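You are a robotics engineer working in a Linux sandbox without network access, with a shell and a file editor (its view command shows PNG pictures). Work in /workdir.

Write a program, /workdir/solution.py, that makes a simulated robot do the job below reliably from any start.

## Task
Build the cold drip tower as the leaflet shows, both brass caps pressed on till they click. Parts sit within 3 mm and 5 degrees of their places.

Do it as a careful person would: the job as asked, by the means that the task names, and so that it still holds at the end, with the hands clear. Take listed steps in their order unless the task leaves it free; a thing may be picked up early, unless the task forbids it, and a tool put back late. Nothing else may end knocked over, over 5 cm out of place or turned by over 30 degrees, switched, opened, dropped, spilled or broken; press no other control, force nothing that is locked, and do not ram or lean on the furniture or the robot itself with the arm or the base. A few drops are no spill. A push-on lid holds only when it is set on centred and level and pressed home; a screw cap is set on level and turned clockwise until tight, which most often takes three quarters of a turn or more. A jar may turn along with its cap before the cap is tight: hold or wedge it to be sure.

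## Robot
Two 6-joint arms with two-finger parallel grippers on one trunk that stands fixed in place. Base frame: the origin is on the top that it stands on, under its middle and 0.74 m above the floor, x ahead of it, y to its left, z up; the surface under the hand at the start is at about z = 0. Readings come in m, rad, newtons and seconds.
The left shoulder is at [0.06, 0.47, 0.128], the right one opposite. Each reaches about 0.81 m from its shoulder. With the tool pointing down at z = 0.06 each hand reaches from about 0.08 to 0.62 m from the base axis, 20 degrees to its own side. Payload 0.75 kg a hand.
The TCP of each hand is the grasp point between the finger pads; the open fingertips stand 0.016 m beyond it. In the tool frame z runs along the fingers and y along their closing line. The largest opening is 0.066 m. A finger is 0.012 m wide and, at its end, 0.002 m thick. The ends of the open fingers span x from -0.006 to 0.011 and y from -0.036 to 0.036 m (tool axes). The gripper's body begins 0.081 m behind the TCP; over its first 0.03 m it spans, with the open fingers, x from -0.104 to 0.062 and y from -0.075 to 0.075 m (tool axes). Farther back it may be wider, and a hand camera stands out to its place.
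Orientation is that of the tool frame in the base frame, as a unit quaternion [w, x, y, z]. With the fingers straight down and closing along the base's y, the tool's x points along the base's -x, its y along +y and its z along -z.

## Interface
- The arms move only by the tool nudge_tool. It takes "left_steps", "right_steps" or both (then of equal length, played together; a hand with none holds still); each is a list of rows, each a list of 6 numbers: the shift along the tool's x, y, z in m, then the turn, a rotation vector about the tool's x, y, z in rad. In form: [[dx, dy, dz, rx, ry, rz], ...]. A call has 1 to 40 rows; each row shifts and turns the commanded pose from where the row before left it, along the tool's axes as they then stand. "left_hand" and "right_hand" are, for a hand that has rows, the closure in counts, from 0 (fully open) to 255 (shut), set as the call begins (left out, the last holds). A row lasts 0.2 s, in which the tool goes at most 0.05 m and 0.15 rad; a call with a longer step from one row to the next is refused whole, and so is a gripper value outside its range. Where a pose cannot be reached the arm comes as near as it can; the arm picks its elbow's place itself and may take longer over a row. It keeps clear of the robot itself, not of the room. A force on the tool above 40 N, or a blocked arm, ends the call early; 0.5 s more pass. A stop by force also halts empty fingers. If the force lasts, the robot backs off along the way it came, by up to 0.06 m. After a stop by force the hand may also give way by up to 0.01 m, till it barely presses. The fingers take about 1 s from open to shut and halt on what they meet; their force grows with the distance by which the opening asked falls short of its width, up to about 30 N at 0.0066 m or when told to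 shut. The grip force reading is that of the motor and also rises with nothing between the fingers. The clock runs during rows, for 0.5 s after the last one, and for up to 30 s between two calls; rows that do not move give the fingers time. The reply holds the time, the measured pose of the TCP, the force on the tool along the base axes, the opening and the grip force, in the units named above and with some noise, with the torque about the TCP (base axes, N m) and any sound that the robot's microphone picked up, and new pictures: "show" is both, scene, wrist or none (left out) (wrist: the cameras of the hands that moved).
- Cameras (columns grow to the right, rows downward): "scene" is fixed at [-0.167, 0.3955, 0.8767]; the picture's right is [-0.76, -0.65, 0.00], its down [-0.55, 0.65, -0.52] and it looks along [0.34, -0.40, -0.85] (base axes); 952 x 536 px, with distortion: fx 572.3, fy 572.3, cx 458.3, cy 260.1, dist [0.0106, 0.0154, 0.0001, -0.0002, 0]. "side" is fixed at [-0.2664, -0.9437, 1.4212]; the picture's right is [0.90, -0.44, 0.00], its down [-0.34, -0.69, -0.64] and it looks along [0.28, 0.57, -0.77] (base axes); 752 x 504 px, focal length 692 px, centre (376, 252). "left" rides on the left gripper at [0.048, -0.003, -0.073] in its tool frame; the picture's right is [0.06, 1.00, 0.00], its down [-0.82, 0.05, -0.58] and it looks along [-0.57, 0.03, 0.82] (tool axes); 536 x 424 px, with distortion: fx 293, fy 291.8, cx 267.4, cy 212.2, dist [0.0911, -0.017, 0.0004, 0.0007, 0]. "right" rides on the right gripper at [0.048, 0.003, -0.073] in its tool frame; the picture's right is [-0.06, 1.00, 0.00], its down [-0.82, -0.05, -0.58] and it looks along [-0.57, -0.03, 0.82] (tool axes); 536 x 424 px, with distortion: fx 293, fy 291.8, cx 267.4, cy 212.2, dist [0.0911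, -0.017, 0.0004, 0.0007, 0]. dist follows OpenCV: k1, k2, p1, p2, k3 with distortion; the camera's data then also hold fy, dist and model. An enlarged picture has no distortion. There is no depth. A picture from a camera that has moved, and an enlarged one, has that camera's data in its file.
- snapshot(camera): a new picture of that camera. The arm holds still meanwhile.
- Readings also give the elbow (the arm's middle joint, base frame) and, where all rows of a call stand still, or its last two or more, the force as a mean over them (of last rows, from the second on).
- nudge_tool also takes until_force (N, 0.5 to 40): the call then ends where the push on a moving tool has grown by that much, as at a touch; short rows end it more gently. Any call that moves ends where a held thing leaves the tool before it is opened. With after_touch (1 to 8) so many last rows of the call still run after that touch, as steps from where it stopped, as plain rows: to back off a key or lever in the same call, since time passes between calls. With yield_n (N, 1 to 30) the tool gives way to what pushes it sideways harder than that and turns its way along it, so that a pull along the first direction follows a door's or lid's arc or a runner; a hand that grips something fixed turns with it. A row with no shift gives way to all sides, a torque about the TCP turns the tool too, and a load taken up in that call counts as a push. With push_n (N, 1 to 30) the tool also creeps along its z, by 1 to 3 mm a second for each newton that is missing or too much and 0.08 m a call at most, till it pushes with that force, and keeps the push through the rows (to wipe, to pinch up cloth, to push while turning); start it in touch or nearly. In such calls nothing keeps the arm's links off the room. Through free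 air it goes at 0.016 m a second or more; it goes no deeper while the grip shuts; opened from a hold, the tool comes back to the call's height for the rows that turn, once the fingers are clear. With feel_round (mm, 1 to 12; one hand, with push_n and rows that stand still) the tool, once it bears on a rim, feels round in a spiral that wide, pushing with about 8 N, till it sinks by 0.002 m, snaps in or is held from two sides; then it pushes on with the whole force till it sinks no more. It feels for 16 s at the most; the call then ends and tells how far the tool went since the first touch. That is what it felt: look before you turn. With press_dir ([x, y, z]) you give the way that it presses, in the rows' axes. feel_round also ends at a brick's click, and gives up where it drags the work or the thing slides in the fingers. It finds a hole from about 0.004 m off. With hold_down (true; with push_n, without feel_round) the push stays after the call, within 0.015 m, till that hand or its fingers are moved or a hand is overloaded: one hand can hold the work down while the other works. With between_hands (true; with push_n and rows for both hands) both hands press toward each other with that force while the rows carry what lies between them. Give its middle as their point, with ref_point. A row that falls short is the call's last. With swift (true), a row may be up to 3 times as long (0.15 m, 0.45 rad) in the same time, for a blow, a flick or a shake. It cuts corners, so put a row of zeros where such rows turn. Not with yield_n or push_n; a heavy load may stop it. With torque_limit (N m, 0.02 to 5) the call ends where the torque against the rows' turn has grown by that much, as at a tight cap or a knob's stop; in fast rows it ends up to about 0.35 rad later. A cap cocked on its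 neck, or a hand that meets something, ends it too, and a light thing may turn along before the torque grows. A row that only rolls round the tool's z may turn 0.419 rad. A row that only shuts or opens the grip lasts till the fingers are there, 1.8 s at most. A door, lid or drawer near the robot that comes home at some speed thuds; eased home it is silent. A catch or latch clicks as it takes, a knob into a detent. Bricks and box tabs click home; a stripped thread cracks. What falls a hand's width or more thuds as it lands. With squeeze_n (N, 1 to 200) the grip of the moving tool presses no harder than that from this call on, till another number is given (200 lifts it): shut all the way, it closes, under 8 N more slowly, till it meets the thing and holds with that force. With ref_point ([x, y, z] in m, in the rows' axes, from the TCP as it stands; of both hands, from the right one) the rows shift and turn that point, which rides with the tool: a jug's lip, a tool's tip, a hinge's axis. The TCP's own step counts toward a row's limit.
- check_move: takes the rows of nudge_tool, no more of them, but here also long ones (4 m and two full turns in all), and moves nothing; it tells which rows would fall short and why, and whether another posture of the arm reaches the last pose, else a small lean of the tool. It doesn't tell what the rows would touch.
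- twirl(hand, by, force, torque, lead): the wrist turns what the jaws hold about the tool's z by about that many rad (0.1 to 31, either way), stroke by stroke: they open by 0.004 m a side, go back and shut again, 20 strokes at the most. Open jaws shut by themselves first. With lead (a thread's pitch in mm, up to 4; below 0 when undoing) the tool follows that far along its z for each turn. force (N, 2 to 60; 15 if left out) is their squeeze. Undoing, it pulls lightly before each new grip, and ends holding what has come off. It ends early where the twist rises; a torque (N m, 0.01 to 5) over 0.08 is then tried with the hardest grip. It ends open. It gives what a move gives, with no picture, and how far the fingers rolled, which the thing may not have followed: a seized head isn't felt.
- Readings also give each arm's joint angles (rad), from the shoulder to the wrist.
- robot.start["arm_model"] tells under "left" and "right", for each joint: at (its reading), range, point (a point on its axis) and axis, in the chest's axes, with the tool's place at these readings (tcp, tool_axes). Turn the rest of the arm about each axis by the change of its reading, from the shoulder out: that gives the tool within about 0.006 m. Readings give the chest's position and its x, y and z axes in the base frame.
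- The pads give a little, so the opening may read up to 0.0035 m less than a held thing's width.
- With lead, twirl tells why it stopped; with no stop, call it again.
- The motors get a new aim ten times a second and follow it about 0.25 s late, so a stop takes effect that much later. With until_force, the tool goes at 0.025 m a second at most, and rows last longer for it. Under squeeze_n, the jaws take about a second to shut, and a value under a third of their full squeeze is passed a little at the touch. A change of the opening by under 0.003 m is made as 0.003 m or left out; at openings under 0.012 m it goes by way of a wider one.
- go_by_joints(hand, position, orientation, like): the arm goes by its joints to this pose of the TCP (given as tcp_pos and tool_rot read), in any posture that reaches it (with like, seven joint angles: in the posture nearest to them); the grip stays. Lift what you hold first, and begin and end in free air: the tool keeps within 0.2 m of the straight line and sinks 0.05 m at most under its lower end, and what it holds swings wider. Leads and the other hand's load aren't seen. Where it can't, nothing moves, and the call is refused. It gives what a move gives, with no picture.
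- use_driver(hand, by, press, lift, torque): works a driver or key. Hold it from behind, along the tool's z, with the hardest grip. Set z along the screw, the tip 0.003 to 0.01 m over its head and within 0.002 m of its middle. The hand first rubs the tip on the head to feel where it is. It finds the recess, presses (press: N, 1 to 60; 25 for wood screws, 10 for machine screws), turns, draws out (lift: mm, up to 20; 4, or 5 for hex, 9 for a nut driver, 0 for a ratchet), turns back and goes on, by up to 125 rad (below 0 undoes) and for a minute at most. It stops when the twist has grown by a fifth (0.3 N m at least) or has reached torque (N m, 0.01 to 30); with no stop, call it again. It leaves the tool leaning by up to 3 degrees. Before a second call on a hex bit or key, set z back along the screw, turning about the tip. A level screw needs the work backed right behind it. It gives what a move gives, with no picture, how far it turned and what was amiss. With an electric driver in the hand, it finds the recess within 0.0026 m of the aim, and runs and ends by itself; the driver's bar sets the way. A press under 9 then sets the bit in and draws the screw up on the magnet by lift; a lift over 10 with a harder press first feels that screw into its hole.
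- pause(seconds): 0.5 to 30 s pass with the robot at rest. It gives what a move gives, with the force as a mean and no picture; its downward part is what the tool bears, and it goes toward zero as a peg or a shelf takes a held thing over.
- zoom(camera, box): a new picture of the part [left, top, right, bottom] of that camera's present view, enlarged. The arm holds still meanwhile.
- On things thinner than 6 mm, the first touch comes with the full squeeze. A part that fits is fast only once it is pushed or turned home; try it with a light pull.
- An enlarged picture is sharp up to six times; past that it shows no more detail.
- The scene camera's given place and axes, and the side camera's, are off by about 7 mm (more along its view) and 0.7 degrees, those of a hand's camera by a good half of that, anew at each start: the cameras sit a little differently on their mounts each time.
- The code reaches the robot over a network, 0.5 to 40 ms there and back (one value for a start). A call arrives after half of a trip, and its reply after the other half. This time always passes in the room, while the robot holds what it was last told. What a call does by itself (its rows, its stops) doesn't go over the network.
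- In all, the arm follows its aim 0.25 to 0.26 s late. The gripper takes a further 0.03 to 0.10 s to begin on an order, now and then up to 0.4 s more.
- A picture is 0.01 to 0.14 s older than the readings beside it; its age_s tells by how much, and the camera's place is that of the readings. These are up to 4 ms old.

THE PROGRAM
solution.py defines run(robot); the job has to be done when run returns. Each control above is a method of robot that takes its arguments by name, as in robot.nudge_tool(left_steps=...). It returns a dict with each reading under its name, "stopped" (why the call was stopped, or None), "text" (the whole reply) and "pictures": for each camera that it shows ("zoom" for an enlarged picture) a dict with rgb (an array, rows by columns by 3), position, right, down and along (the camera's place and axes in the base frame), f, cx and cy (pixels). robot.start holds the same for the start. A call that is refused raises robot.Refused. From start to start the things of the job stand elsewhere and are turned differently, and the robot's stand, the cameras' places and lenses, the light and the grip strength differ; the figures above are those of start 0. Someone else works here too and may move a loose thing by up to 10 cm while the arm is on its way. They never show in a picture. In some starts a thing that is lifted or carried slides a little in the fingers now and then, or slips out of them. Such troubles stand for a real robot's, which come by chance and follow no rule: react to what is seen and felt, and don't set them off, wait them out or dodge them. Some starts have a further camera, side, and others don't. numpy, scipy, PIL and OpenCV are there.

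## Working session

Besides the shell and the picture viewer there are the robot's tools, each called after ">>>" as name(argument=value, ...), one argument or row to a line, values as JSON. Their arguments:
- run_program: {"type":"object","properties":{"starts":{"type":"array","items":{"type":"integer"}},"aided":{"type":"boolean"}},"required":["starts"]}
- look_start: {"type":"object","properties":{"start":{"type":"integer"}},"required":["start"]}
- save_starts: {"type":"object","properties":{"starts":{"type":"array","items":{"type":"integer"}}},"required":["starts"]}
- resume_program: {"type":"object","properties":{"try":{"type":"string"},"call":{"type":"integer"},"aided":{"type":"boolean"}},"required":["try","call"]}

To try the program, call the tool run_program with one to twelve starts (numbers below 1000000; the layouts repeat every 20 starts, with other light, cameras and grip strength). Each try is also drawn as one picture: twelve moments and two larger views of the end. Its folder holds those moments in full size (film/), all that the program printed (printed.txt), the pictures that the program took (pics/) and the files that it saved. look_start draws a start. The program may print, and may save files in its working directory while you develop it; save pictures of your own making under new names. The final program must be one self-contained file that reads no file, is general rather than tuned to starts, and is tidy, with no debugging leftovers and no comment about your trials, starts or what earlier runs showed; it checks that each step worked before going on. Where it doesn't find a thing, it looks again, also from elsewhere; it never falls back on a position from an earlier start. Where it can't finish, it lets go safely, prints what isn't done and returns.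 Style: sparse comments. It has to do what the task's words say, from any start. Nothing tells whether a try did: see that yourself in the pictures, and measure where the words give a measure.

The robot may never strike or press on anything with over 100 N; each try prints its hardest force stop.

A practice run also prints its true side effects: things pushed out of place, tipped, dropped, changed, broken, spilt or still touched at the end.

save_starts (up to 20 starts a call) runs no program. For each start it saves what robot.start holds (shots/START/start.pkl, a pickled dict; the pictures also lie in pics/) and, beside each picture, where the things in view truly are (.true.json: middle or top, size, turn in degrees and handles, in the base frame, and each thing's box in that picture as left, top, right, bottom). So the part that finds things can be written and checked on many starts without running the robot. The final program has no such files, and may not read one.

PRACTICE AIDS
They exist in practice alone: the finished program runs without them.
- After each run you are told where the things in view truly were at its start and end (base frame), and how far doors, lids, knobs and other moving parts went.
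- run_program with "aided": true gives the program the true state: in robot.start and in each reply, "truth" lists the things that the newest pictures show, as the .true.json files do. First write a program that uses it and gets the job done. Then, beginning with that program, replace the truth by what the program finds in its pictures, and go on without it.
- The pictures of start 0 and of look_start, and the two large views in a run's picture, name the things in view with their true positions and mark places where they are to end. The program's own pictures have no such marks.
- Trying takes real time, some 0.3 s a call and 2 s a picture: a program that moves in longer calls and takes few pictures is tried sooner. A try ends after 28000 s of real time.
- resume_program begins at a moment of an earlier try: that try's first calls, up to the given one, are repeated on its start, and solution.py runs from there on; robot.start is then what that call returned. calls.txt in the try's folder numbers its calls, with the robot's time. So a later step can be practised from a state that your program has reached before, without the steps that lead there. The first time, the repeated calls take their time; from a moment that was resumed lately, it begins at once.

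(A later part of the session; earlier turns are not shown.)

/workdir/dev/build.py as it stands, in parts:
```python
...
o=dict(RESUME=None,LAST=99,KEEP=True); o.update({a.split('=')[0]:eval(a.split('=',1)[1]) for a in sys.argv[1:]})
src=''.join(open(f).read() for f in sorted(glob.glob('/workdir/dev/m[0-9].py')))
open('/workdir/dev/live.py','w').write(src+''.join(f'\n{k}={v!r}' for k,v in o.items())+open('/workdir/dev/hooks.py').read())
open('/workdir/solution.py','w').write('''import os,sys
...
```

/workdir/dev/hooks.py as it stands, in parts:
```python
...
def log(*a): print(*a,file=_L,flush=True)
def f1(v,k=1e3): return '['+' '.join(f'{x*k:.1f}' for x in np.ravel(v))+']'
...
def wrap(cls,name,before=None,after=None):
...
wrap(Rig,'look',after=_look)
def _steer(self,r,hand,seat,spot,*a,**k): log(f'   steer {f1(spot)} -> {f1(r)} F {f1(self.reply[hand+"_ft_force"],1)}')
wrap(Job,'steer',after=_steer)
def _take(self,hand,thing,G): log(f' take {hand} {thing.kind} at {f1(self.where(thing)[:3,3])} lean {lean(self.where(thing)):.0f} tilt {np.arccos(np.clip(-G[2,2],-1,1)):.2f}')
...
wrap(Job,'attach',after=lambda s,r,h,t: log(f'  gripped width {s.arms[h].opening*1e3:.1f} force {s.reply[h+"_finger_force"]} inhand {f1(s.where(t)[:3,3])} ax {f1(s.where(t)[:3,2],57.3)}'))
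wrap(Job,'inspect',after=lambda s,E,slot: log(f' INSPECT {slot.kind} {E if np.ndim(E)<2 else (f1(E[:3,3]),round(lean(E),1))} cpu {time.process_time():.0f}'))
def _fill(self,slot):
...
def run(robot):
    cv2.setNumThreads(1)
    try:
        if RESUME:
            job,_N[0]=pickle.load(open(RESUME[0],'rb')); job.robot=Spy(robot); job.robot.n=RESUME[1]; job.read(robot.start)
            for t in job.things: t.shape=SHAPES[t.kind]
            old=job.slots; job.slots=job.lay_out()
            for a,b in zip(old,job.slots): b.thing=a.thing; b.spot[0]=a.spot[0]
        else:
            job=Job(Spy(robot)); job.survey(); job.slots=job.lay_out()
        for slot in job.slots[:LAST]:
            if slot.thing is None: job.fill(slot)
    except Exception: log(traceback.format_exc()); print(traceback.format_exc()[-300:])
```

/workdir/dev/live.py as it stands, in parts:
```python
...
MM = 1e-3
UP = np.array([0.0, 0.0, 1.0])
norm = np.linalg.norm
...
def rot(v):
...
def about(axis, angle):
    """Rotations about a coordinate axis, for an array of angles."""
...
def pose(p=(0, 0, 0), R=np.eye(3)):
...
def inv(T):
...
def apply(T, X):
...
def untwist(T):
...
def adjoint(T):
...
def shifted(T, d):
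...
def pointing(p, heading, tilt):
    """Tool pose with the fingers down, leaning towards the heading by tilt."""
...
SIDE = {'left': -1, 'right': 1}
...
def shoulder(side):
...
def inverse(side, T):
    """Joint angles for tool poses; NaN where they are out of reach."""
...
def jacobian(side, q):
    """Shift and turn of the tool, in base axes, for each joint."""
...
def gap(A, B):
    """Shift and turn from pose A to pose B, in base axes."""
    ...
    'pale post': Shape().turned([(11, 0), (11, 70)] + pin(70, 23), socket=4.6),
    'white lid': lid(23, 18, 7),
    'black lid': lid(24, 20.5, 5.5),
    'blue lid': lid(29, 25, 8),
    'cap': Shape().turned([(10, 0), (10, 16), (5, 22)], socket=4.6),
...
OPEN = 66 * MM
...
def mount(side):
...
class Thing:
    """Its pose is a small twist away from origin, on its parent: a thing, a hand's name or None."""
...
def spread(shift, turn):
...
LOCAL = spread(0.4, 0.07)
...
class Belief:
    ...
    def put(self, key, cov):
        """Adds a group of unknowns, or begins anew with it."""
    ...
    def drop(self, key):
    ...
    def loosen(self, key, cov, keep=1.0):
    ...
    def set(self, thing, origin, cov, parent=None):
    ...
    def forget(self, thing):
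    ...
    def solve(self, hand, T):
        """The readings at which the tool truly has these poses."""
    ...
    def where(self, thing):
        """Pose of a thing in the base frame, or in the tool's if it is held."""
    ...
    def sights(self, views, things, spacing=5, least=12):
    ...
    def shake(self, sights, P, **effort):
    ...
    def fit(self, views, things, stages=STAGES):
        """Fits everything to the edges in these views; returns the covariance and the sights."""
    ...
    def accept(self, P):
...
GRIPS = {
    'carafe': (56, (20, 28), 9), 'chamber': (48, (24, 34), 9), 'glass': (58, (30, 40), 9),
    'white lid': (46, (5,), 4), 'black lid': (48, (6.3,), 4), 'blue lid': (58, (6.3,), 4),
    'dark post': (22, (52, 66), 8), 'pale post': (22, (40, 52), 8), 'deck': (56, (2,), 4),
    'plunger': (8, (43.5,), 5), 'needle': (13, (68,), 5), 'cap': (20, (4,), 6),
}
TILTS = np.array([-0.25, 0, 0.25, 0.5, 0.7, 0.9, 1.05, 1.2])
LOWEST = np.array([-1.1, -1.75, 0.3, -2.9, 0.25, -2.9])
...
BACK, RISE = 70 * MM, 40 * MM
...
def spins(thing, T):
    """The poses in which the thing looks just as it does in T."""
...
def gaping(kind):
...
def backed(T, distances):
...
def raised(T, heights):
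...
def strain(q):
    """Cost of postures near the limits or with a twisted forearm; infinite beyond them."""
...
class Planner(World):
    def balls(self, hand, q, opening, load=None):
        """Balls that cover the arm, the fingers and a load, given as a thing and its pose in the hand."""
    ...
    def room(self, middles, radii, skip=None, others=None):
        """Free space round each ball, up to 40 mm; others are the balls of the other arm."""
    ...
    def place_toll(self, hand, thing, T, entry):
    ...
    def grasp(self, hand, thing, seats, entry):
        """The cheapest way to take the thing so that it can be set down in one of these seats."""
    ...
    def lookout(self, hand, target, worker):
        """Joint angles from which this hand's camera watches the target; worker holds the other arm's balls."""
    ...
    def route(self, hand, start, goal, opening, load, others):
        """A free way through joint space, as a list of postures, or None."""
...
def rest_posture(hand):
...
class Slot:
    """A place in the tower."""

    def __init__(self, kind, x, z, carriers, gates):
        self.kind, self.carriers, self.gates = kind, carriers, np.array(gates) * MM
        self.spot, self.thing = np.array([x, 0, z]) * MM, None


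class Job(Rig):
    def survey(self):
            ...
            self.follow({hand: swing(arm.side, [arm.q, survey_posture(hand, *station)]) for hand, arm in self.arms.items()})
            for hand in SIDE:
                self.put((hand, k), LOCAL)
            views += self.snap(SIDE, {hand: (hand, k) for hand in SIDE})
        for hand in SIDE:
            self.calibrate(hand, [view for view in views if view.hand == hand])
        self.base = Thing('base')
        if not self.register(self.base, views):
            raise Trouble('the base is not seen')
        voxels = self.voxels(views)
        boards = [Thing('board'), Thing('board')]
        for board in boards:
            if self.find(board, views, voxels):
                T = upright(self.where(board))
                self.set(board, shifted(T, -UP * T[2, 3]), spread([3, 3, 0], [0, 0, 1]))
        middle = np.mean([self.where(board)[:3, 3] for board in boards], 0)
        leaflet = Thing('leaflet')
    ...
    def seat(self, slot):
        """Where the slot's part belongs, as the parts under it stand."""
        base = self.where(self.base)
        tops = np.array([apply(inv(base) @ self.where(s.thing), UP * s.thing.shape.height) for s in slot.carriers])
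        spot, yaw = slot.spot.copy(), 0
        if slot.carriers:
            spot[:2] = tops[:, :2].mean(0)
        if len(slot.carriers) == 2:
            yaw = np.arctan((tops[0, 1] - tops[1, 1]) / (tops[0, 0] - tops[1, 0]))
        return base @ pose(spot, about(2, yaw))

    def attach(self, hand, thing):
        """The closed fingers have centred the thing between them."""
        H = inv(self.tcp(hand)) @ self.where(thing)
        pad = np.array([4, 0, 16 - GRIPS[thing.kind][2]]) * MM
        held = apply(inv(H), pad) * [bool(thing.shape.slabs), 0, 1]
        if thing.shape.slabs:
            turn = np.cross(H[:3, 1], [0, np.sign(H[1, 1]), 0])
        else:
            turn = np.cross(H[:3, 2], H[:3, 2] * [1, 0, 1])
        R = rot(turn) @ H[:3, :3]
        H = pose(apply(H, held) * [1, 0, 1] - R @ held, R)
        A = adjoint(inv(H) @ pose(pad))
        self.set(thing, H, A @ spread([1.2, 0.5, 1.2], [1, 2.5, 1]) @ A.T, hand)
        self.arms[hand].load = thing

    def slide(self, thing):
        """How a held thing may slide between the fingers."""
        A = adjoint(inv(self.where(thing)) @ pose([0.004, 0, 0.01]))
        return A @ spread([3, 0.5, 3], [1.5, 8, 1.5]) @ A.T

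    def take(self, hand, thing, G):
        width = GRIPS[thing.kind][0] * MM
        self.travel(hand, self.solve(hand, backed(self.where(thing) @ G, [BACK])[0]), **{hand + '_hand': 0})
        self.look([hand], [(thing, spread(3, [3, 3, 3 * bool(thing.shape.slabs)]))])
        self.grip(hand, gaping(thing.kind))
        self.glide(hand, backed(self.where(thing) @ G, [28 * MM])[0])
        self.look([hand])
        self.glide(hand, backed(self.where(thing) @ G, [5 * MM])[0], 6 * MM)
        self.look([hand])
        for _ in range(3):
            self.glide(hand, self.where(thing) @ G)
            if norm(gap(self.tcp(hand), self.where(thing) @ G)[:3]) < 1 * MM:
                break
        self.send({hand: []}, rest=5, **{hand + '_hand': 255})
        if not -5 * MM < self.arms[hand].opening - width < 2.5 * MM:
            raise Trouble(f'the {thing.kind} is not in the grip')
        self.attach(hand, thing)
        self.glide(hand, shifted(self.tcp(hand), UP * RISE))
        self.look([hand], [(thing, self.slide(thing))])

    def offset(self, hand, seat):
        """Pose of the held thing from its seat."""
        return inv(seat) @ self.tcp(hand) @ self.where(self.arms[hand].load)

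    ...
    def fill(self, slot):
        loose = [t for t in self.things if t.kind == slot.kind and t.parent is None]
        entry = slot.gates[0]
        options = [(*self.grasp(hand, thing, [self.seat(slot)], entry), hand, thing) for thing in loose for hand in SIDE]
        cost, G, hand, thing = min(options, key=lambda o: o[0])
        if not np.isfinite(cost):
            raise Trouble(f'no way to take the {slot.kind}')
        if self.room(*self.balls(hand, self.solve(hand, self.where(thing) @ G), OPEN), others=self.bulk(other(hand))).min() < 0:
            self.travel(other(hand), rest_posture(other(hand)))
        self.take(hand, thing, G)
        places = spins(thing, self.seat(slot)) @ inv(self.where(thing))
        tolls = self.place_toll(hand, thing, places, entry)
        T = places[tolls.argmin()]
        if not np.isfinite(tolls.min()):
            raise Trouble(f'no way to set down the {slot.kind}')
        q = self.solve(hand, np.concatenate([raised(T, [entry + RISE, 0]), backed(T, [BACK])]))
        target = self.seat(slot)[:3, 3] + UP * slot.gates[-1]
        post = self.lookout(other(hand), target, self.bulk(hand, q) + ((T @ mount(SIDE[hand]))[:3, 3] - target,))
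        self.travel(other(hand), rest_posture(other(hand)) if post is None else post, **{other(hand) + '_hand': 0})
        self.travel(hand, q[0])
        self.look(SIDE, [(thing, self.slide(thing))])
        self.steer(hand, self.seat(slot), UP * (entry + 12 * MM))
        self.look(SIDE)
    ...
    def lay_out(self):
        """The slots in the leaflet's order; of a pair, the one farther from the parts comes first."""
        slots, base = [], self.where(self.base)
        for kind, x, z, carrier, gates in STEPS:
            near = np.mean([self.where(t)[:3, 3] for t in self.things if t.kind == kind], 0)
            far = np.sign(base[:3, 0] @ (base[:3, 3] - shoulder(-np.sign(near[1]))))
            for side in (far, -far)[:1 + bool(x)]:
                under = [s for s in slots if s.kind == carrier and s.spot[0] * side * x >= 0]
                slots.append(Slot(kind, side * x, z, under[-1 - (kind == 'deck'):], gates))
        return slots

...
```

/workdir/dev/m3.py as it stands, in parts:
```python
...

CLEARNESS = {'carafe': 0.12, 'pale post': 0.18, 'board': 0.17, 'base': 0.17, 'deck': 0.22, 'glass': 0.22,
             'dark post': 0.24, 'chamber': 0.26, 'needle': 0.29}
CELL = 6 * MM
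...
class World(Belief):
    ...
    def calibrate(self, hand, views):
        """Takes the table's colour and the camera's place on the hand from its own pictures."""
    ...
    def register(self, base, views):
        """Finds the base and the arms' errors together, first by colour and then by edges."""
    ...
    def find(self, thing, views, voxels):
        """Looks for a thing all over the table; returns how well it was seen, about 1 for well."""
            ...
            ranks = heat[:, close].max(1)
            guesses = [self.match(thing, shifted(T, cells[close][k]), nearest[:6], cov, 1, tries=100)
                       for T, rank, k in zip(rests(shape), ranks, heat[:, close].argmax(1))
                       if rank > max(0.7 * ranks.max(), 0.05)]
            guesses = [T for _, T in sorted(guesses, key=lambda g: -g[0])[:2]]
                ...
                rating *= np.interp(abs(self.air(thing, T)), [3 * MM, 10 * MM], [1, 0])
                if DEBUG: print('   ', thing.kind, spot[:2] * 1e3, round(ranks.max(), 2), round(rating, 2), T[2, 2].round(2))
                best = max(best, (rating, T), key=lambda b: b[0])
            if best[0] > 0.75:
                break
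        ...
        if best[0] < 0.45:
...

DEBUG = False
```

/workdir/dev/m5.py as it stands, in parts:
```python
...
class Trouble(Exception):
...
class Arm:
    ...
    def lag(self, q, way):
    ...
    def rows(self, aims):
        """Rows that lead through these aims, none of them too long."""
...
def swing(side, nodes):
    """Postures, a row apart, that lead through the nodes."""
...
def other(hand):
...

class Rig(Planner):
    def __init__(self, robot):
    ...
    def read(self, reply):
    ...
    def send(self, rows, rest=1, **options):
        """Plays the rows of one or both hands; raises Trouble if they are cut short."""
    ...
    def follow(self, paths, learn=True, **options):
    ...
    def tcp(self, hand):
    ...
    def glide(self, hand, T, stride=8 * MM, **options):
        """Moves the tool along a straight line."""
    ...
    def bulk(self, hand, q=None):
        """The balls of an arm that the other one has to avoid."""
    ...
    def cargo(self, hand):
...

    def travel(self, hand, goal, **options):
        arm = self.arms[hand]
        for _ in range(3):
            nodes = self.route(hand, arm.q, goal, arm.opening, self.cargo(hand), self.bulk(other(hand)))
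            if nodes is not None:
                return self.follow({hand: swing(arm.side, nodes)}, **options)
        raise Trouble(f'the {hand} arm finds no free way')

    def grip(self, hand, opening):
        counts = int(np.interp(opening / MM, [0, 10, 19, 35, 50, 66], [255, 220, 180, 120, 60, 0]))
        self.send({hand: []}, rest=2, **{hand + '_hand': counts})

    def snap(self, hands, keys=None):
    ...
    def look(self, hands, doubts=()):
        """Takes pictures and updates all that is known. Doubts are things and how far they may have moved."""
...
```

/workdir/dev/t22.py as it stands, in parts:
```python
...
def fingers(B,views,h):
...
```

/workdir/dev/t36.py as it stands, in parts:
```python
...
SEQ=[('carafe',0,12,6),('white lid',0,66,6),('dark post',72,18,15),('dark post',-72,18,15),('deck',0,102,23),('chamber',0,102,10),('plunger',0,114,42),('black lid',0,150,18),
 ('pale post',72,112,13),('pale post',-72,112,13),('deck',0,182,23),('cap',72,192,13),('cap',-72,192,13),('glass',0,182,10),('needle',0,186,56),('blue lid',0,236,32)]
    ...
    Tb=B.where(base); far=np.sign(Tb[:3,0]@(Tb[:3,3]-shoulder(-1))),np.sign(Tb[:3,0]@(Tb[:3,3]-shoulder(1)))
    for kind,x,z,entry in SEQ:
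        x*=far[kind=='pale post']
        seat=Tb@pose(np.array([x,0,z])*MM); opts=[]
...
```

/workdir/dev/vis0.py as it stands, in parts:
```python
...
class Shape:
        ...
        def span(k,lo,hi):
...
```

```bash
cd /workdir/dev; cp m6.py old_m6.txt; python3 - <<'E'
s=open('m4.py').read()
s=s.replace("TILTS = np.array([-0.25, 0, 0.25, 0.5, 0.7, 0.9, 1.05, 1.2])","TILTS = np.array([-1.2, -0.9, -0.5, -0.25, 0, 0.25, 0.5, 0.7, 0.9, 1.05, 1.2, 1.35])")
open('m4.py','w').write(s)
s=open('m3.py').read()
s=s.replace("""                if DEBUG: print('   ', thing.kind, spot[:2] * 1e3, round(ranks.max(), 2), round(rating, 2), T[2, 2].round(2))\n""","").replace("\n\nDEBUG = False\n","")
open('m3.py','w').write(s.rstrip('\n')+'\n')
s=open('m5.py').read()
s=s.replace('''    def travel(self, hand, goal, **options):
        arm = self.arms[hand]
        for _ in range(3):
            nodes = self.route(hand, arm.q, goal, arm.opening, self.cargo(hand), self.bulk(other(hand)))
            if nodes is not None:
                return self.follow({hand: swing(arm.side, nodes)}, **options)
        raise Trouble(f'the {hand} arm finds no free way')
''','''    def travel(self, hand, goals, opening=None, oust=True):
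        """Moves to the first of these postures; the other arm makes way for all of them if it has to."""
        arm, mate, goals = self.arms[hand], other(hand), np.reshape(goals, (-1, 6))
        for k in range(6):
            (middles, radii), (places, sizes) = self.bulk(hand, goals), self.bulk(mate)
            if oust and (k == 2 or (norm(middles[:, None] - places, axis=-1) - radii[:, None] - sizes).min() < 8 * MM):
                self.travel(mate, rest_posture(mate), oust=False)
                oust = False
            nodes = self.route(hand, arm.q, goals[0], opening or arm.opening, self.cargo(hand), self.bulk(mate))
            if nodes is not None:
                return self.follow({hand: swing(arm.side, nodes)}, **jaws(hand, opening))
        raise Trouble(f'the {hand} arm finds no free way')
''')
s=s.replace('''    def grip(self, hand, opening):
        counts = int(np.interp(opening / MM, [0, 10, 19, 35, 50, 66], [255, 220, 180, 120, 60, 0]))
        self.send({hand: []}, rest=2, **{hand + '_hand': counts})
''','''    def grip(self, hand, opening):
        self.send({hand: []}, rest=2 if opening else 5, **jaws(hand, opening))
''')
s=s.replace('''class Rig(Planner):''','''def jaws(hand, opening):
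    if opening is None:
        return {}
    return {hand + '_hand': int(np.interp(opening / MM, [0, 10, 19, 35, 50, 66], [255, 220, 180, 120, 60, 0]))}


class Rig(Planner):''')
open('m5.py','w').write(s)
E
cat > m6.py <<'E'


# The job

# Kind, distance from the middle, height of the seat, what centres it, and the heights over the seat at which it enters
STEPS = [
    ('carafe', 0, 14, 'base', [6]),
    ('white lid', 0, 68, 'carafe', [6]),
    ('dark post', 72, 20, 'base', [13]),
    ('deck', 0, 104, 'dark post', [23]),
    ('chamber', 0, 104, 'deck', [10]),
    ('plunger', 0, 116, 'chamber', [42]),
    ('black lid', 0, 152, 'chamber', [18, 6]),
    ('pale post', 72, 114, 'dark post', [13]),
    ('deck', 0, 184, 'pale post', [23]),
    ('cap', 72, 194, 'pale post', [13]),
    ('glass', 0, 184, 'deck', [10]),
    ('needle', 0, 188, 'glass', [56, 8]),
    ('blue lid', 0, 238, 'glass', [32, 6]),
]
PARTS = ['deck', 'deck', 'blue lid', 'white lid', 'black lid', 'dark post', 'dark post', 'glass', 'chamber',
         'plunger', 'needle', 'pale post', 'pale post', 'cap', 'cap', 'carafe']
# Place, heading and tilt of the left tool; the right one mirrors them
SURVEY = [(0.37, 0.13, 0.27, 1.5, -0.2), (0.2, 0.4, 0.2, -0.2, -0.1), (0.17, 0.31, 0.25, -1.3, -0.1),
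          (0.26, 0.17, 0.22, -1.4, -0.1), (0.26, 0.16, 0.2, -1.1, 0.4), (0.39, 0.19, 0.26, -1.8, -0.1),
          (0.41, 0.15, 0.25, -2.9, -0.2), (0.3, 0.32, 0.22, -1.9, 0.4), (0.33, 0.3, 0.26, -1.7, -0.1),
          (0.38, 0.47, 0.27, -1.9, -0.1), (0.36, 0.49, 0.21, -1.6, 0.0)]


def survey_posture(hand, x, y, z, heading, tilt):
    side = SIDE[hand]
    return inverse(side, pointing([x, -side * y - 0.02 * (side > 0), z], -side * heading, tilt))


def upright(T):
    """The pose turned upright about its origin, by the least angle."""
    turn = np.cross(T[:3, 2], UP)
    return pose(T[:3, 3], rot(turn / (norm(turn) + 1e-12) * np.arctan2(norm(turn), T[2, 2])) @ T[:3, :3])


def lean(T):
    return np.degrees(np.arccos(np.clip(T[2, 2], -1, 1)))


def jiggle(thing, shift, turn):
    return spread(shift, [turn, turn, turn * bool(thing.shape.slabs)])


class Slot:
    """A place in the tower."""

    def __init__(self, kind, x, z, carriers, gates):
        self.kind, self.carriers, self.gates = kind, carriers, np.array(gates) * MM
        self.spot, self.thing = np.array([x, 0, z]) * MM, None


class Job(Rig):
    def survey(self):
        views = []
        for k, station in enumerate(SURVEY):
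            self.follow({hand: swing(arm.side, [arm.q, survey_posture(hand, *station)]) for hand, arm in self.arms.items()})
            for hand in SIDE:
                self.put((hand, k), LOCAL)
            views += self.snap(SIDE, {hand: (hand, k) for hand in SIDE})
        for hand in SIDE:
            self.calibrate(hand, [view for view in views if view.hand == hand])
        self.base = Thing('base')
        if not self.register(self.base, views):
            raise Trouble('the base is not seen')
        voxels = self.voxels(views)
        boards = [Thing('board'), Thing('board')]
        for board in boards:
            if self.find(board, views, voxels):
                T = upright(self.where(board))
                self.set(board, shifted(T, -UP * T[2, 3]), spread([3, 3, 0], [0, 0, 1]))
        middle = np.mean([self.where(board)[:3, 3] for board in boards], 0)
        leaflet = Thing('leaflet')
        self.set(leaflet, pose(middle + [0.232, 0.005, 0.133], about(1, -np.pi / 3)), spread([8, 10, 8], [0.5, 2, 0.5]))
        self.shake(self.sights(views, [leaflet]), self.P, tries=400)
        self.accept(self.fit(views, self.things)[0])
        self.gather(views, voxels)
        for key in itertools.product(SIDE, range(len(SURVEY))):
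            self.drop(key)

    def missing(self):
        kinds = list(PARTS)
        for thing in self.things:
            if thing.kind in kinds:
                kinds.remove(thing.kind)
        return kinds

    def gather(self, views, voxels):
        """Finds the missing parts in these views."""
        found = [thing for thing in map(Thing, self.missing()) if self.find(thing, views, voxels)]
        self.accept(self.fit(views, self.things)[0])
        for thing in found:
            self.settle(thing)

    def rescan(self):
        """Looks over the table again, and finds anew the loose parts that are not where they were."""
        views = []
        for hand in SIDE:
            for station in SURVEY:
                for lift in (0, 0.06, 0.12):
                    q = survey_posture(hand, *np.add(station, [0, 0, lift, 0, 0]))
                    if np.isfinite(strain(q)) and self.room(*self.balls(hand, q, OPEN)).min() > 25 * MM:
                        self.travel(hand, q, OPEN)
                        views += self.look([hand])
                        break
        self.seen = self.fit(views, self.things)[1]
        for thing in self.loose():
            if not self.present(thing):
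                self.forget(thing)
        self.gather(views, self.voxels(views))

    def loose(self, kind=None):
        return [t for t in self.things if t.parent is None and t.kind in ([kind] if kind else GRIPS)]

    def present(self, thing):
        support = self.support(thing)
        return support is None or support > (0.17 if thing.shape.clear else 0.33)

    def pin_down(self, thing, T, shift, turn):
        """Takes it as measured that the thing has this pose on its parent, within these spreads along the parent's axes."""
        i, A = self.span[thing], adjoint(pose(R=T[:3, :3].T))
        gain = self.P[:, i] @ np.linalg.inv(self.P[np.ix_(i, i)] + A @ spread(shift, turn) @ A.T)
        self.x = self.x + gain @ (untwist(inv(thing.origin) @ T) - self.x[i])
        self.accept(self.P - gain @ self.P[i])

    def settle(self, thing):
        """A thing that seems to rest on the table or a board does so exactly."""
        T = self.where(thing)
        T = upright(T) if lean(T) < 3 else T
        low = apply(T, thing.shape.skin)[:, 2].min()
        floor = 10 * MM * (low > 5 * MM)
        if abs(low - floor) < 3 * MM:
            self.pin_down(thing, shifted(T, UP * (floor - low)), [99, 99, 0.2], [0.3, 0.3, 99] if lean(T) < 3 else 99)

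    def seat(self, slot):
        """Where the slot's part belongs, as the parts under it stand."""
        base = self.where(self.base)
        tops = np.array([apply(inv(base) @ self.where(s.thing), UP * s.thing.shape.height) for s in slot.carriers])
        spot, yaw = slot.spot.copy(), 0
        if slot.carriers:
            spot[:2] = tops[:, :2].mean(0)
        if len(slot.carriers) == 2:
            yaw = np.arctan((tops[0, 1] - tops[1, 1]) / (tops[0, 0] - tops[1, 0]))
        return base @ pose(spot, about(2, yaw))

    def attach(self, hand, thing):
        """The closed fingers have centred the thing between them."""
        H = inv(self.tcp(hand)) @ self.where(thing)
        pad = np.array([4, 0, 16 - GRIPS[thing.kind][2]]) * MM
        held = apply(inv(H), pad) * [bool(thing.shape.slabs), 0, 1]
        if thing.shape.slabs:
            turn = np.cross(H[:3, 1], [0, np.sign(H[1, 1]), 0])
        else:
            turn = np.cross(H[:3, 2], H[:3, 2] * [1, 0, 1])
        R = rot(turn) @ H[:3, :3]
        H = pose(apply(H, held) * [1, 0, 1] - R @ held, R)
        A = adjoint(inv(H) @ pose(pad))
        self.set(thing, H, A @ spread([1.2, 0.5, 1.2], [1, 2.5, 1]) @ A.T, hand)
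        self.arms[hand].load = thing

    def slide(self, thing):
        """How a held thing may slide between the fingers."""
        A = adjoint(inv(self.where(thing)) @ pose([0.004, 0, 0.01]))
        return A @ spread([3, 0.5, 3], [1.5, 8, 1.5]) @ A.T

    def holds(self, hand, thing):
        return -5 * MM < self.arms[hand].opening - GRIPS[thing.kind][0] * MM < 2.5 * MM

    def take(self, hand, thing, G):
        planned = self.where(thing)
        self.travel(hand, self.solve(hand, backed(planned @ G, [BACK, 0])), OPEN)
        for distance, doubt in ((22 * MM, 3), (0, 1.5)):
            self.look([hand], [(thing, jiggle(thing, doubt, doubt))])
            if not self.present(thing):
                self.forget(thing)
                raise Trouble(f'the {thing.kind} is not where it was')
            if norm(apply(self.where(thing), thing.shape.middle) - apply(planned, thing.shape.middle)) > 5 * MM:
                raise Trouble(f'the {thing.kind} has shifted')
            self.settle(thing)
            self.glide(hand, backed(self.where(thing) @ G, [distance])[0], 8 * MM if distance else 5 * MM,
                       **jaws(hand, gaping(thing.kind)))
        for _ in range(2):
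            if norm(gap(self.tcp(hand), self.where(thing) @ G)[:3]) > 1.2 * MM:
                self.glide(hand, self.where(thing) @ G)
        self.grip(hand, 0)
        if not self.holds(hand, thing):
            self.forget(thing)
            raise Trouble(f'the {thing.kind} is not in the grip')
        self.home = self.where(thing)
        self.attach(hand, thing)
        self.glide(hand, shifted(self.tcp(hand), UP * RISE))

    def offset(self, hand, seat):
        """Pose of the held thing from its seat."""
        return inv(seat) @ self.tcp(hand) @ self.where(self.arms[hand].load)

    def over(self, hand, seat, spots):
        """Poses of the tool that hold the thing upright at these spots over its seat."""
        thing, R = self.arms[hand].load, upright(self.offset(hand, seat))[:3, :3]
        if thing.shape.slabs:
            R = about(2, np.pi * (R[0, 0] < 0))
        return seat @ pose(spots, R) @ inv(self.where(thing))

    def steer(self, hand, seat, height, **options):
        self.glide(hand, self.over(hand, seat, UP * height), 5 * MM, **options)
        return self.offset(hand, seat)[2, 3]

    def stir(self, hand, seat, height, radius):
        """Bears down lightly while going round in a circle."""
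        angles = np.linspace(0, 2 * np.pi, 9)[1:] + self.rng.uniform(0, 2 * np.pi)
        spots = np.r_[np.c_[radius * np.cos(angles), radius * np.sin(angles), np.full(8, height)], [UP * height]]
        self.follow({hand: self.solve(hand, self.over(hand, seat, spots))}, learn=False)
        return self.offset(hand, seat)[2, 3]

    def sink(self, hand, slot, gate, height):
        """Lowers the held thing through a gate to this height over its seat, feeling round where it catches."""
        seat, thing = self.seat(slot), self.arms[hand].load
        now, tries = self.offset(hand, seat)[2, 3], 0
        while now > height + 1.2 * MM:
            before, stride = now, 6 * MM if now > gate - 3 * MM else 10 * MM
            if tries:
                now = self.stir(hand, seat, max(now - 3.5 * MM, height - 2 * MM), (0.4 + 0.4 * tries) * MM)
            else:
                now = self.steer(hand, seat, max(now - stride, height - 1.5 * MM), learn=False)
            tries = 0 if now < before - 1.5 * MM else tries + 1
            if tries == 4:
                self.look(SIDE, [(thing, self.slide(thing))])
                seat = self.seat(slot)
                now = self.offset(hand, seat)[2, 3]
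            if tries > 6:
                return False
        return True

    def press(self, hand, slot):
        """Pushes the held cap straight down till it clicks. The other joints are stiffened against the shoulder."""
        arm, seat = self.arms[hand], self.seat(slot)
        rest, extra = arm.aim, np.zeros(6)
        for _ in range(12):
            q = self.solve(hand, self.over(hand, seat, UP * self.offset(hand, seat)[2, 3]))
            extra += np.where(np.arange(6) == 1, 0.01, q - arm.q)
            self.send({hand: arm.rows([q + arm.lag(q, arm.way) + extra])})
            log('   press', f1(extra), 'err', f1(q - arm.q), 'off', f1(self.offset(hand, seat)[:3, 3]), f1(self.offset(hand, seat)[:2, 2], 57.3),
                'F', self.reply[hand + '_ft_force'], self.reply[hand + '_moment'], 'lever', f1(jacobian(arm.side, arm.q)[2]))
            if 'click' in self.heard:
                break
        clicked = 'click' in self.heard
        q = self.solve(hand, self.over(hand, seat, UP * self.offset(hand, seat)[2, 3]))
        self.send({hand: arm.rows(np.linspace(arm.aim, q + arm.lag(q, 0 * arm.way), 4)[1:])})
        return clicked

    def release(self, hand, parent):
        arm, thing = self.arms[hand], self.arms[hand].load
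        T = self.tcp(hand) @ self.where(thing)
        self.grip(hand, min(GRIPS[thing.kind][0] * MM + 12 * MM, OPEN))
        arm.load = None
        self.set(thing, inv(self.where(parent)) @ T if parent else T, jiggle(thing, 1.5, 2), parent)
        self.glide(hand, backed(self.tcp(hand), [BACK])[0], 12 * MM)

    def choose(self, slot):
        """The hand, part and grip for a slot; of two decks, one that leaves the other fit for its own slot."""
        def best(thing, seat):
            return min(((*self.grasp(hand, thing, [seat], slot.gates[0]), hand, thing) for hand in SIDE), key=lambda o: o[0])

        options = [best(thing, self.seat(slot)) for thing in self.loose(slot.kind)]
        costs = np.array([option[0] for option in options])
        if slot.kind == 'deck' and len(options) == 2:
            upper = shifted(self.seat(slot), UP * 80 * MM)
            costs += [min(best(option[3], upper)[0], 20) for option in options[::-1]]
        if not np.isfinite(costs).any():
            raise Trouble(f'no way to take the {slot.kind}')
        _, G, hand, thing = options[costs.argmin()]
        return hand, thing, G

    def insert(self, hand, slot):
        thing, entry = self.arms[hand].load, slot.gates[0]
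        places = spins(thing, self.seat(slot)) @ inv(self.where(thing))
        tolls = self.place_toll(hand, thing, places, entry)
        if not np.isfinite(tolls.min()):
            raise Trouble(f'no way to set down the {slot.kind}')
        T = places[tolls.argmin()]
        q = self.solve(hand, np.concatenate([raised(T, [entry + RISE, 0]), backed(T, [BACK])]))
        target = self.seat(slot)[:3, 3] + UP * slot.gates[-1]
        worker = self.bulk(hand, np.r_[q, [self.arms[hand].q]])
        post = self.lookout(other(hand), target, worker + ((T @ mount(SIDE[hand]))[:3, 3] - target,))
        self.travel(other(hand), rest_posture(other(hand)) if post is None else post, OPEN)
        self.travel(hand, q)
        self.look(SIDE, [(thing, self.slide(thing))])
        self.steer(hand, self.seat(slot), entry + 14 * MM)
        for gate, height in zip(slot.gates, list(slot.gates[1:] + 5 * MM) + [0]):
            if gate == entry:
                self.steer(hand, self.seat(slot), entry + 5 * MM)
            self.look(SIDE, [(thing, self.slide(thing))])
            seated = self.sink(hand, slot, gate, height + 5 * MM * (slot.kind == 'cap'))
            log('  SUNK', seated)
        if slot.kind == 'cap':
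            log('  CLICK', self.press(hand, slot))
        self.release(hand, self.base)
        slot.thing = thing
        for part in self.things:
            if part.parent is self.base:
                self.loosen(part, jiggle(part, [0.3, 0.3, 0.05], 0.1))
        self.look(SIDE, [(thing, jiggle(thing, 2, 3))])
        self.inspect(slot)

    def fill(self, slot):
        for _ in range(4):
            try:
                if not self.loose(slot.kind):
                    self.rescan()
                hand, thing, G = self.choose(slot)
                self.take(hand, thing, G)
                self.insert(hand, slot)
                return
            except Trouble as trouble:
                log('  TROUBLE', trouble)
                self.recover()
        raise Trouble(f'the {slot.kind} is not in place')

    def recover(self):
        for hand, arm in self.arms.items():
            if arm.load and self.holds(hand, arm.load):
                raise RuntimeError('still held')
            if arm.load:
                self.forget(arm.load)
                arm.load = None
            if self.tcp(hand)[2, 3] < 0.15:
                self.grip(hand, max(arm.opening, 0.03))
                self.glide(hand, backed(self.tcp(hand), [BACK / 2])[0])
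        if self.missing():
            self.rescan()

    def inspect(self, slot):
        E = inv(self.seat(slot)) @ self.where(slot.thing)
        T = inv(self.where(self.base)) @ self.seat(slot) @ pose(R=upright(E)[:3, :3])
        if abs(E[2, 3]) < 1.5 * MM and lean(E) < 3:
            self.pin_down(slot.thing, T, [0.5, 0.5, 0.2], [0.15, 0.15, 99])
        return E

    def lay_out(self):
        """The slots in the leaflet's order; of a pair, the one farther from the parts comes first."""
        slots, base = [], self.where(self.base)
        for kind, x, z, carrier, gates in STEPS:
            near = np.mean([self.where(t)[:3, 3] for t in self.things if t.kind == kind], 0)
            far = np.sign(base[:3, 0] @ (base[:3, 3] - shoulder(-np.sign(near[1]))))
            for side in (far, -far)[:1 + bool(x)]:
                under = [s for s in slots if s.kind == carrier and s.spot[0] * side * x >= 0]
                slots.append(Slot(kind, side * x, z, under[-1 - (kind == 'deck'):], gates))
        return slots

    def build(self):
        self.survey()
        self.slots = self.lay_out()
        for slot in self.slots:
            self.fill(slot)


def run(robot):
    Job(robot).build()
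E
python3 - <<'E'
s=open('hooks.py').read()
s=s.replace("""def _steer(self,r,hand,seat,spot,*a,**k): log(f'   steer {f1(spot)} -> {f1(r)} F {f1(self.reply[hand+"_ft_force"],1)}')
wrap(Job,'steer',after=_steer)""","""def _steer(self,r,hand,seat,h,*a,**k): E=self.offset(hand,seat); log(f'   {"stir" if a else "steer"} {f1(h)} {f1(a) if a else ""} -> {f1(E[:3,3])} {f1(E[:2,2],57.3)} F {f1(self.reply[hand+"_ft_force"],1)}')
wrap(Job,'steer',after=_steer); wrap(Job,'stir',after=_steer)
wrap(Job,'rescan',before=lambda s:log(' RESCAN',s.missing()),after=lambda s,r:log(' rescanned; missing',s.missing(),[(t.kind,f1(s.where(t)[:3,3]),round(lean(s.where(t)))) for t in s.loose()]))
wrap(Job,'survey',after=lambda s,r:log('missing',s.missing(),'base',f1(s.where(s.base)[:3,3]),[(t.kind,f1(s.where(t)[:3,3]),round(lean(s.where(t)))) for t in s.loose() if lean(s.where(t))>3]))""")
s=s.replace("""    except Exception: log""","""        for h in SIDE: job.travel(h,rest_posture(h))
    except Exception: log""")
s=s.replace("(f1(E[:3,3]),round(lean(E),1))","(f1(E[:3,3]),float(round(lean(E),1)))")
open('hooks.py','w').write(s)
s=open('t36.py').read()
s=s.replace("for kind,x,z,entry in SEQ:\n","for t in B.things[4:]: Job.settle(B,t) if 0 else None\n    for kind,x,z,entry in SEQ:\n        z+=2\n")
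open('t36.py','w').write(s)
E
python3 build.py; python3 -c "import ast;ast.parse(open('live.py').read())"; python3 -m pyflakes live.py 2>&1 | head
```

```text
python3.13: No module named pyflakes
```

>>> run_program(
  starts=[47,44,50,59],
)

```text
start 47: the program ran to its end; ended at 602 s after 376 calls; force stops 1, the hardest at 41 N; side effects: drip deck0 is still touched; drip cap0 is still touched; picture: runs/013_start47/film.png
truly, at the start (base frame, m): drip tower base middle [0.298, -0.017, 0.017], turned 143.0 degrees; long dark post middle [0.368, 0.33, 0.064], turned -90.0 degrees; short pale post middle [0.368, -0.31, 0.057], turned -90.0 degrees; wooden deck middle [0.427, 0.346, 0.015], turned 91.0 degrees; long dark post middle [0.368, 0.27, 0.064], turned -90.0 degrees; short pale post middle [0.368, -0.37, 0.057], turned -90.0 degrees; wooden deck middle [0.436, -0.305, 0.015], turned -90.0 degrees; glass carafe middle [0.325, 0.155, 0.04], turned 25.0 degrees; white carafe lid middle [0.234, 0.179, 0.017], turned 115.0 degrees; amber coffee chamber middle [0.293, 0.325, 0.037], turned -90.0 degrees; filter plunger middle [0.31, 0.259, 0.037], turned 57.0 degrees; black chamber lid middle [0.204, 0.311, 0.017], turned 116.0 degrees; blue water glass middle [0.271, -0.197, 0.04], turned 139.0 degrees; drip needle middle [0.397, -0.158, 0.051], turned 27.0 degrees; blue lid middle [0.286, -0.379, 0.017], turned 11.0 degrees; brass cap middle [0.436, 0.142, 0.021], turned -90.0 degrees
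truly, at the end (base frame, m): drip tower base middle [0.298, -0.017, 0.017], turned 143.0 degrees; long dark post middle [0.355, -0.061, 0.074], turned -140.0 degrees; short pale post middle [0.355, -0.061, 0.161], turned -58.0 degrees; wooden deck middle [0.298, -0.019, 0.189], turned 144.0 degrees; long dark post middle [0.24, 0.025, 0.074], turned -124.0 degrees; short pale post middle [0.241, 0.024, 0.161], turned -29.0 degrees; wooden deck middle [0.298, -0.018, 0.109], turned 143.0 degrees; glass carafe middle [0.298, -0.018, 0.044], turned 19.0 degrees; white carafe lid middle [0.298, -0.019, 0.075], turned 115.0 degrees; amber coffee chamber middle [0.297, -0.018, 0.129], turned -123.0 degrees; filter plunger middle [0.297, -0.019, 0.145], turned 71.0 degrees; black chamber lid middle [0.296, -0.018, 0.157], turned -169.0 degrees; blue water glass middle [0.271, -0.197, 0.04], turned 139.0 degrees; drip needle middle [0.397, -0.158, 0.051], turned 27.0 degrees; blue lid middle [0.286, -0.379, 0.017], turned 11.0 degrees; brass cap middle [0.241, 0.024, 0.205], turned -143.0 degrees
orkdir/runs/013_start47/live.py", line 1565, in g
    r=f(self,*a,**k)
  File "/workdir/runs/013_start47/live.py", line 1500, in fill
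    self.recover()
    ~~~~~~~~~~~~^^
  File "/workdir/runs/013_start47/live.py", line 1506, in recover
    raise RuntimeError('still held')
RuntimeError: still held

start 44: the program ran to its end; ended at 502 s after 329 calls; force stops 1, the hardest at 43 N; side effects: drip deck0 is still touched; drip cap0 is still touched; picture: runs/013_start44/film.png
truly, at the start (base frame, m): drip tower base middle [0.266, 0.039, 0.017], turned 141.0 degrees; long dark post middle [0.368, 0.38, 0.064], turned -90.0 degrees; short pale post middle [0.368, -0.26, 0.057], turned -90.0 degrees; wooden deck middle [0.436, 0.315, 0.015], turned -90.0 degrees; long dark post middle [0.368, 0.32, 0.064], turned -90.0 degrees; short pale post middle [0.368, -0.32, 0.057], turned -90.0 degrees; wooden deck middle [0.436, -0.255, 0.015], turned -90.0 degrees; glass carafe middle [0.365, 0.198, 0.04], turned -90.0 degrees; white carafe lid middle [0.141, 0.263, 0.007], turned 105.0 degrees; amber coffee chamber middle [0.267, 0.481, 0.024], turned 174.0 degrees; filter plunger middle [0.297, 0.34, 0.037], turned 67.0 degrees; black chamber lid middle [0.224, 0.276, 0.017], turned -117.0 degrees; blue water glass middle [0.268, -0.126, 0.04], turned 170.0 degrees; drip needle middle [0.316, -0.19, 0.051], turned 104.0 degrees; blue lid middle [0.293, -0.278, 0.017], turned -7.0 degrees; brass cap middle [0.305, 0.232, 0.021], turned 73.0 degrees
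truly, at the end (base frame, m): drip tower base middle [0.266, 0.039, 0.017], turned 141.0 degrees; long dark post middle [0.323, -0.007, 0.074], turned -133.0 degrees; short pale post middle [0.211, 0.082, 0.161], turned 8.0 degrees; wooden deck middle [0.268, 0.036, 0.191], turned -40.0 degrees; long dark post middle [0.211, 0.084, 0.074], turned -154.0 degrees; short pale post middle [0.323, -0.009, 0.161], turned -61.0 degrees; wooden deck middle [0.267, 0.039, 0.109], turned 141.0 degrees; glass carafe middle [0.266, 0.037, 0.044], turned -115.0 degrees; white carafe lid middle [0.266, 0.038, 0.075], turned -174.0 degrees; amber coffee chamber middle [0.265, 0.039, 0.129], turned -24.0 degrees; filter plunger middle [0.265, 0.039, 0.145], turned 33.0 degrees; black chamber lid middle [0.266, 0.038, 0.157], turned -92.0 degrees; blue water glass middle [0.268, -0.126, 0.04], turned 170.0 degrees; drip needle middle [0.316, -0.19, 0.051], turned 104.0 degrees; blue lid middle [0.293, -0.278, 0.017], turned -7.0 degrees; brass cap middle [0.324, -0.01, 0.205], turned -2.0 degrees
orkdir/runs/013_start44/live.py", line 1565, in g
    r=f(self,*a,**k)
  File "/workdir/runs/013_start44/live.py", line 1500, in fill
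    self.recover()
    ~~~~~~~~~~~~^^
  File "/workdir/runs/013_start44/live.py", line 1506, in recover
    raise RuntimeError('still held')
RuntimeError: still held

start 50: the program ran to its end; ended at 605 s after 382 calls; force stops 1, the hardest at 40 N; side effects: drip deck0 is still touched; drip cap0 is still touched; picture: runs/013_start50/film.png
truly, at the start (base frame, m): drip tower base middle [0.307, -0.021, 0.017], turned 141.0 degrees; long dark post middle [0.368, 0.33, 0.064], turned -90.0 degrees; short pale post middle [0.368, -0.31, 0.057], turned -90.0 degrees; wooden deck middle [0.436, 0.265, 0.015], turned -90.0 degrees; long dark post middle [0.368, 0.27, 0.064], turned -90.0 degrees; short pale post middle [0.368, -0.37, 0.057], turned -90.0 degrees; wooden deck middle [0.436, -0.305, 0.015], turned -90.0 degrees; glass carafe middle [0.32, 0.131, 0.04], turned 108.0 degrees; white carafe lid middle [0.152, 0.295, 0.007], turned 146.0 degrees; amber coffee chamber middle [0.286, 0.361, 0.037], turned -4.0 degrees; filter plunger middle [0.293, 0.22, 0.037], turned 22.0 degrees; black chamber lid middle [0.233, 0.285, 0.017], turned -90.0 degrees; blue water glass middle [0.243, -0.174, 0.04], turned -178.0 degrees; drip needle middle [0.333, -0.174, 0.051], turned 92.0 degrees; blue lid middle [0.272, -0.389, 0.017], turned -143.0 degrees; brass cap middle [0.297, 0.286, 0.021], turned -118.0 degrees
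truly, at the end (base frame, m): drip tower base middle [0.307, -0.021, 0.017], turned 141.0 degrees; long dark post middle [0.363, -0.068, 0.074], turned -104.0 degrees; short pale post middle [0.363, -0.068, 0.161], turned -70.0 degrees; wooden deck middle [0.307, -0.022, 0.189], turned -39.0 degrees; long dark post middle [0.251, 0.024, 0.074], turned -123.0 degrees; short pale post middle [0.251, 0.023, 0.16], turned -25.0 degrees; wooden deck middle [0.308, -0.022, 0.109], turned 141.0 degrees; glass carafe middle [0.307, -0.022, 0.044], turned 97.0 degrees; white carafe lid middle [0.307, -0.023, 0.075], turned -120.0 degrees; amber coffee chamber middle [0.308, -0.021, 0.129], turned -33.0 degrees; filter plunger middle [0.309, -0.021, 0.145], turned 41.0 degrees; black chamber lid middle [0.308, -0.021, 0.157], turned -23.0 degrees; blue water glass middle [0.243, -0.174, 0.04], turned -178.0 degrees; drip needle middle [0.333, -0.174, 0.051], turned 92.0 degrees; blue lid middle [0.272, -0.389, 0.017], turned -143.0 degrees; brass cap middle [0.251, 0.023, 0.205], turned -140.0 degrees
orkdir/runs/013_start50/live.py", line 1565, in g
    r=f(self,*a,**k)
  File "/workdir/runs/013_start50/live.py", line 1500, in fill
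    self.recover()
    ~~~~~~~~~~~~^^
  File "/workdir/runs/013_start50/live.py", line 1506, in recover
    raise RuntimeError('still held')
RuntimeError: still held

start 59: the program ran to its end; ended at 486 s after 331 calls; force stops 1, the hardest at 40 N; side effects: drip deck1 is still touched; drip cap1 is still touched; picture: runs/013_start59/film.png
truly, at the start (base frame, m): drip tower base middle [0.333, -0.022, 0.017], turned 107.0 degrees; long dark post middle [0.368, 0.33, 0.064], turned -90.0 degrees; short pale post middle [0.368, -0.31, 0.057], turned -90.0 degrees; wooden deck middle [0.436, 0.265, 0.015], turned -90.0 degrees; long dark post middle [0.368, 0.27, 0.064], turned -90.0 degrees; short pale post middle [0.368, -0.37, 0.057], turned -90.0 degrees; wooden deck middle [0.436, -0.305, 0.015], turned -90.0 degrees; glass carafe middle [0.363, 0.17, 0.04], turned -90.0 degrees; white carafe lid middle [0.147, 0.238, 0.007], turned 167.0 degrees; amber coffee chamber middle [0.293, 0.325, 0.037], turned -90.0 degrees; filter plunger middle [0.293, 0.245, 0.037], turned -90.0 degrees; black chamber lid middle [0.197, 0.324, 0.015], turned 122.0 degrees; blue water glass middle [0.184, -0.096, 0.03], turned 173.0 degrees; drip needle middle [0.281, -0.41, 0.041], turned 179.0 degrees; blue lid middle [0.331, -0.205, 0.017], turned 171.0 degrees; brass cap middle [0.306, 0.167, 0.021], turned 108.0 degrees
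truly, at the end (base frame, m): drip tower base middle [0.333, -0.022, 0.017], turned 107.0 degrees; long dark post middle [0.312, 0.047, 0.074], turned -126.0 degrees; short pale post middle [0.312, 0.046, 0.161], turned -30.0 degrees; wooden deck middle [0.333, -0.022, 0.109], turned -73.0 degrees; long dark post middle [0.354, -0.091, 0.074], turned -132.0 degrees; short pale post middle [0.354, -0.091, 0.161], turned -55.0 degrees; wooden deck middle [0.334, -0.022, 0.189], turned -73.0 degrees; glass carafe middle [0.332, -0.022, 0.044], turned -103.0 degrees; white carafe lid middle [0.333, -0.022, 0.075], turned -126.0 degrees; amber coffee chamber middle [0.332, -0.022, 0.129], turned -118.0 degrees; filter plunger middle [0.332, -0.022, 0.145], turned -136.0 degrees; black chamber lid middle [0.332, -0.022, 0.157], turned -102.0 degrees; blue water glass middle [0.184, -0.096, 0.03], turned 173.0 degrees; drip needle middle [0.282, -0.41, 0.041], turned 179.0 degrees; blue lid middle [0.332, -0.205, 0.017], turned 171.0 degrees; brass cap middle [0.306, 0.167, 0.021], turned 108.0 degrees
orkdir/runs/013_start59/live.py", line 1565, in g
    r=f(self,*a,**k)
  File "/workdir/runs/013_start59/live.py", line 1500, in fill
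    self.recover()
    ~~~~~~~~~~~~^^
  File "/workdir/runs/013_start59/live.py", line 1506, in recover
    raise RuntimeError('still held')
RuntimeError: still held
```

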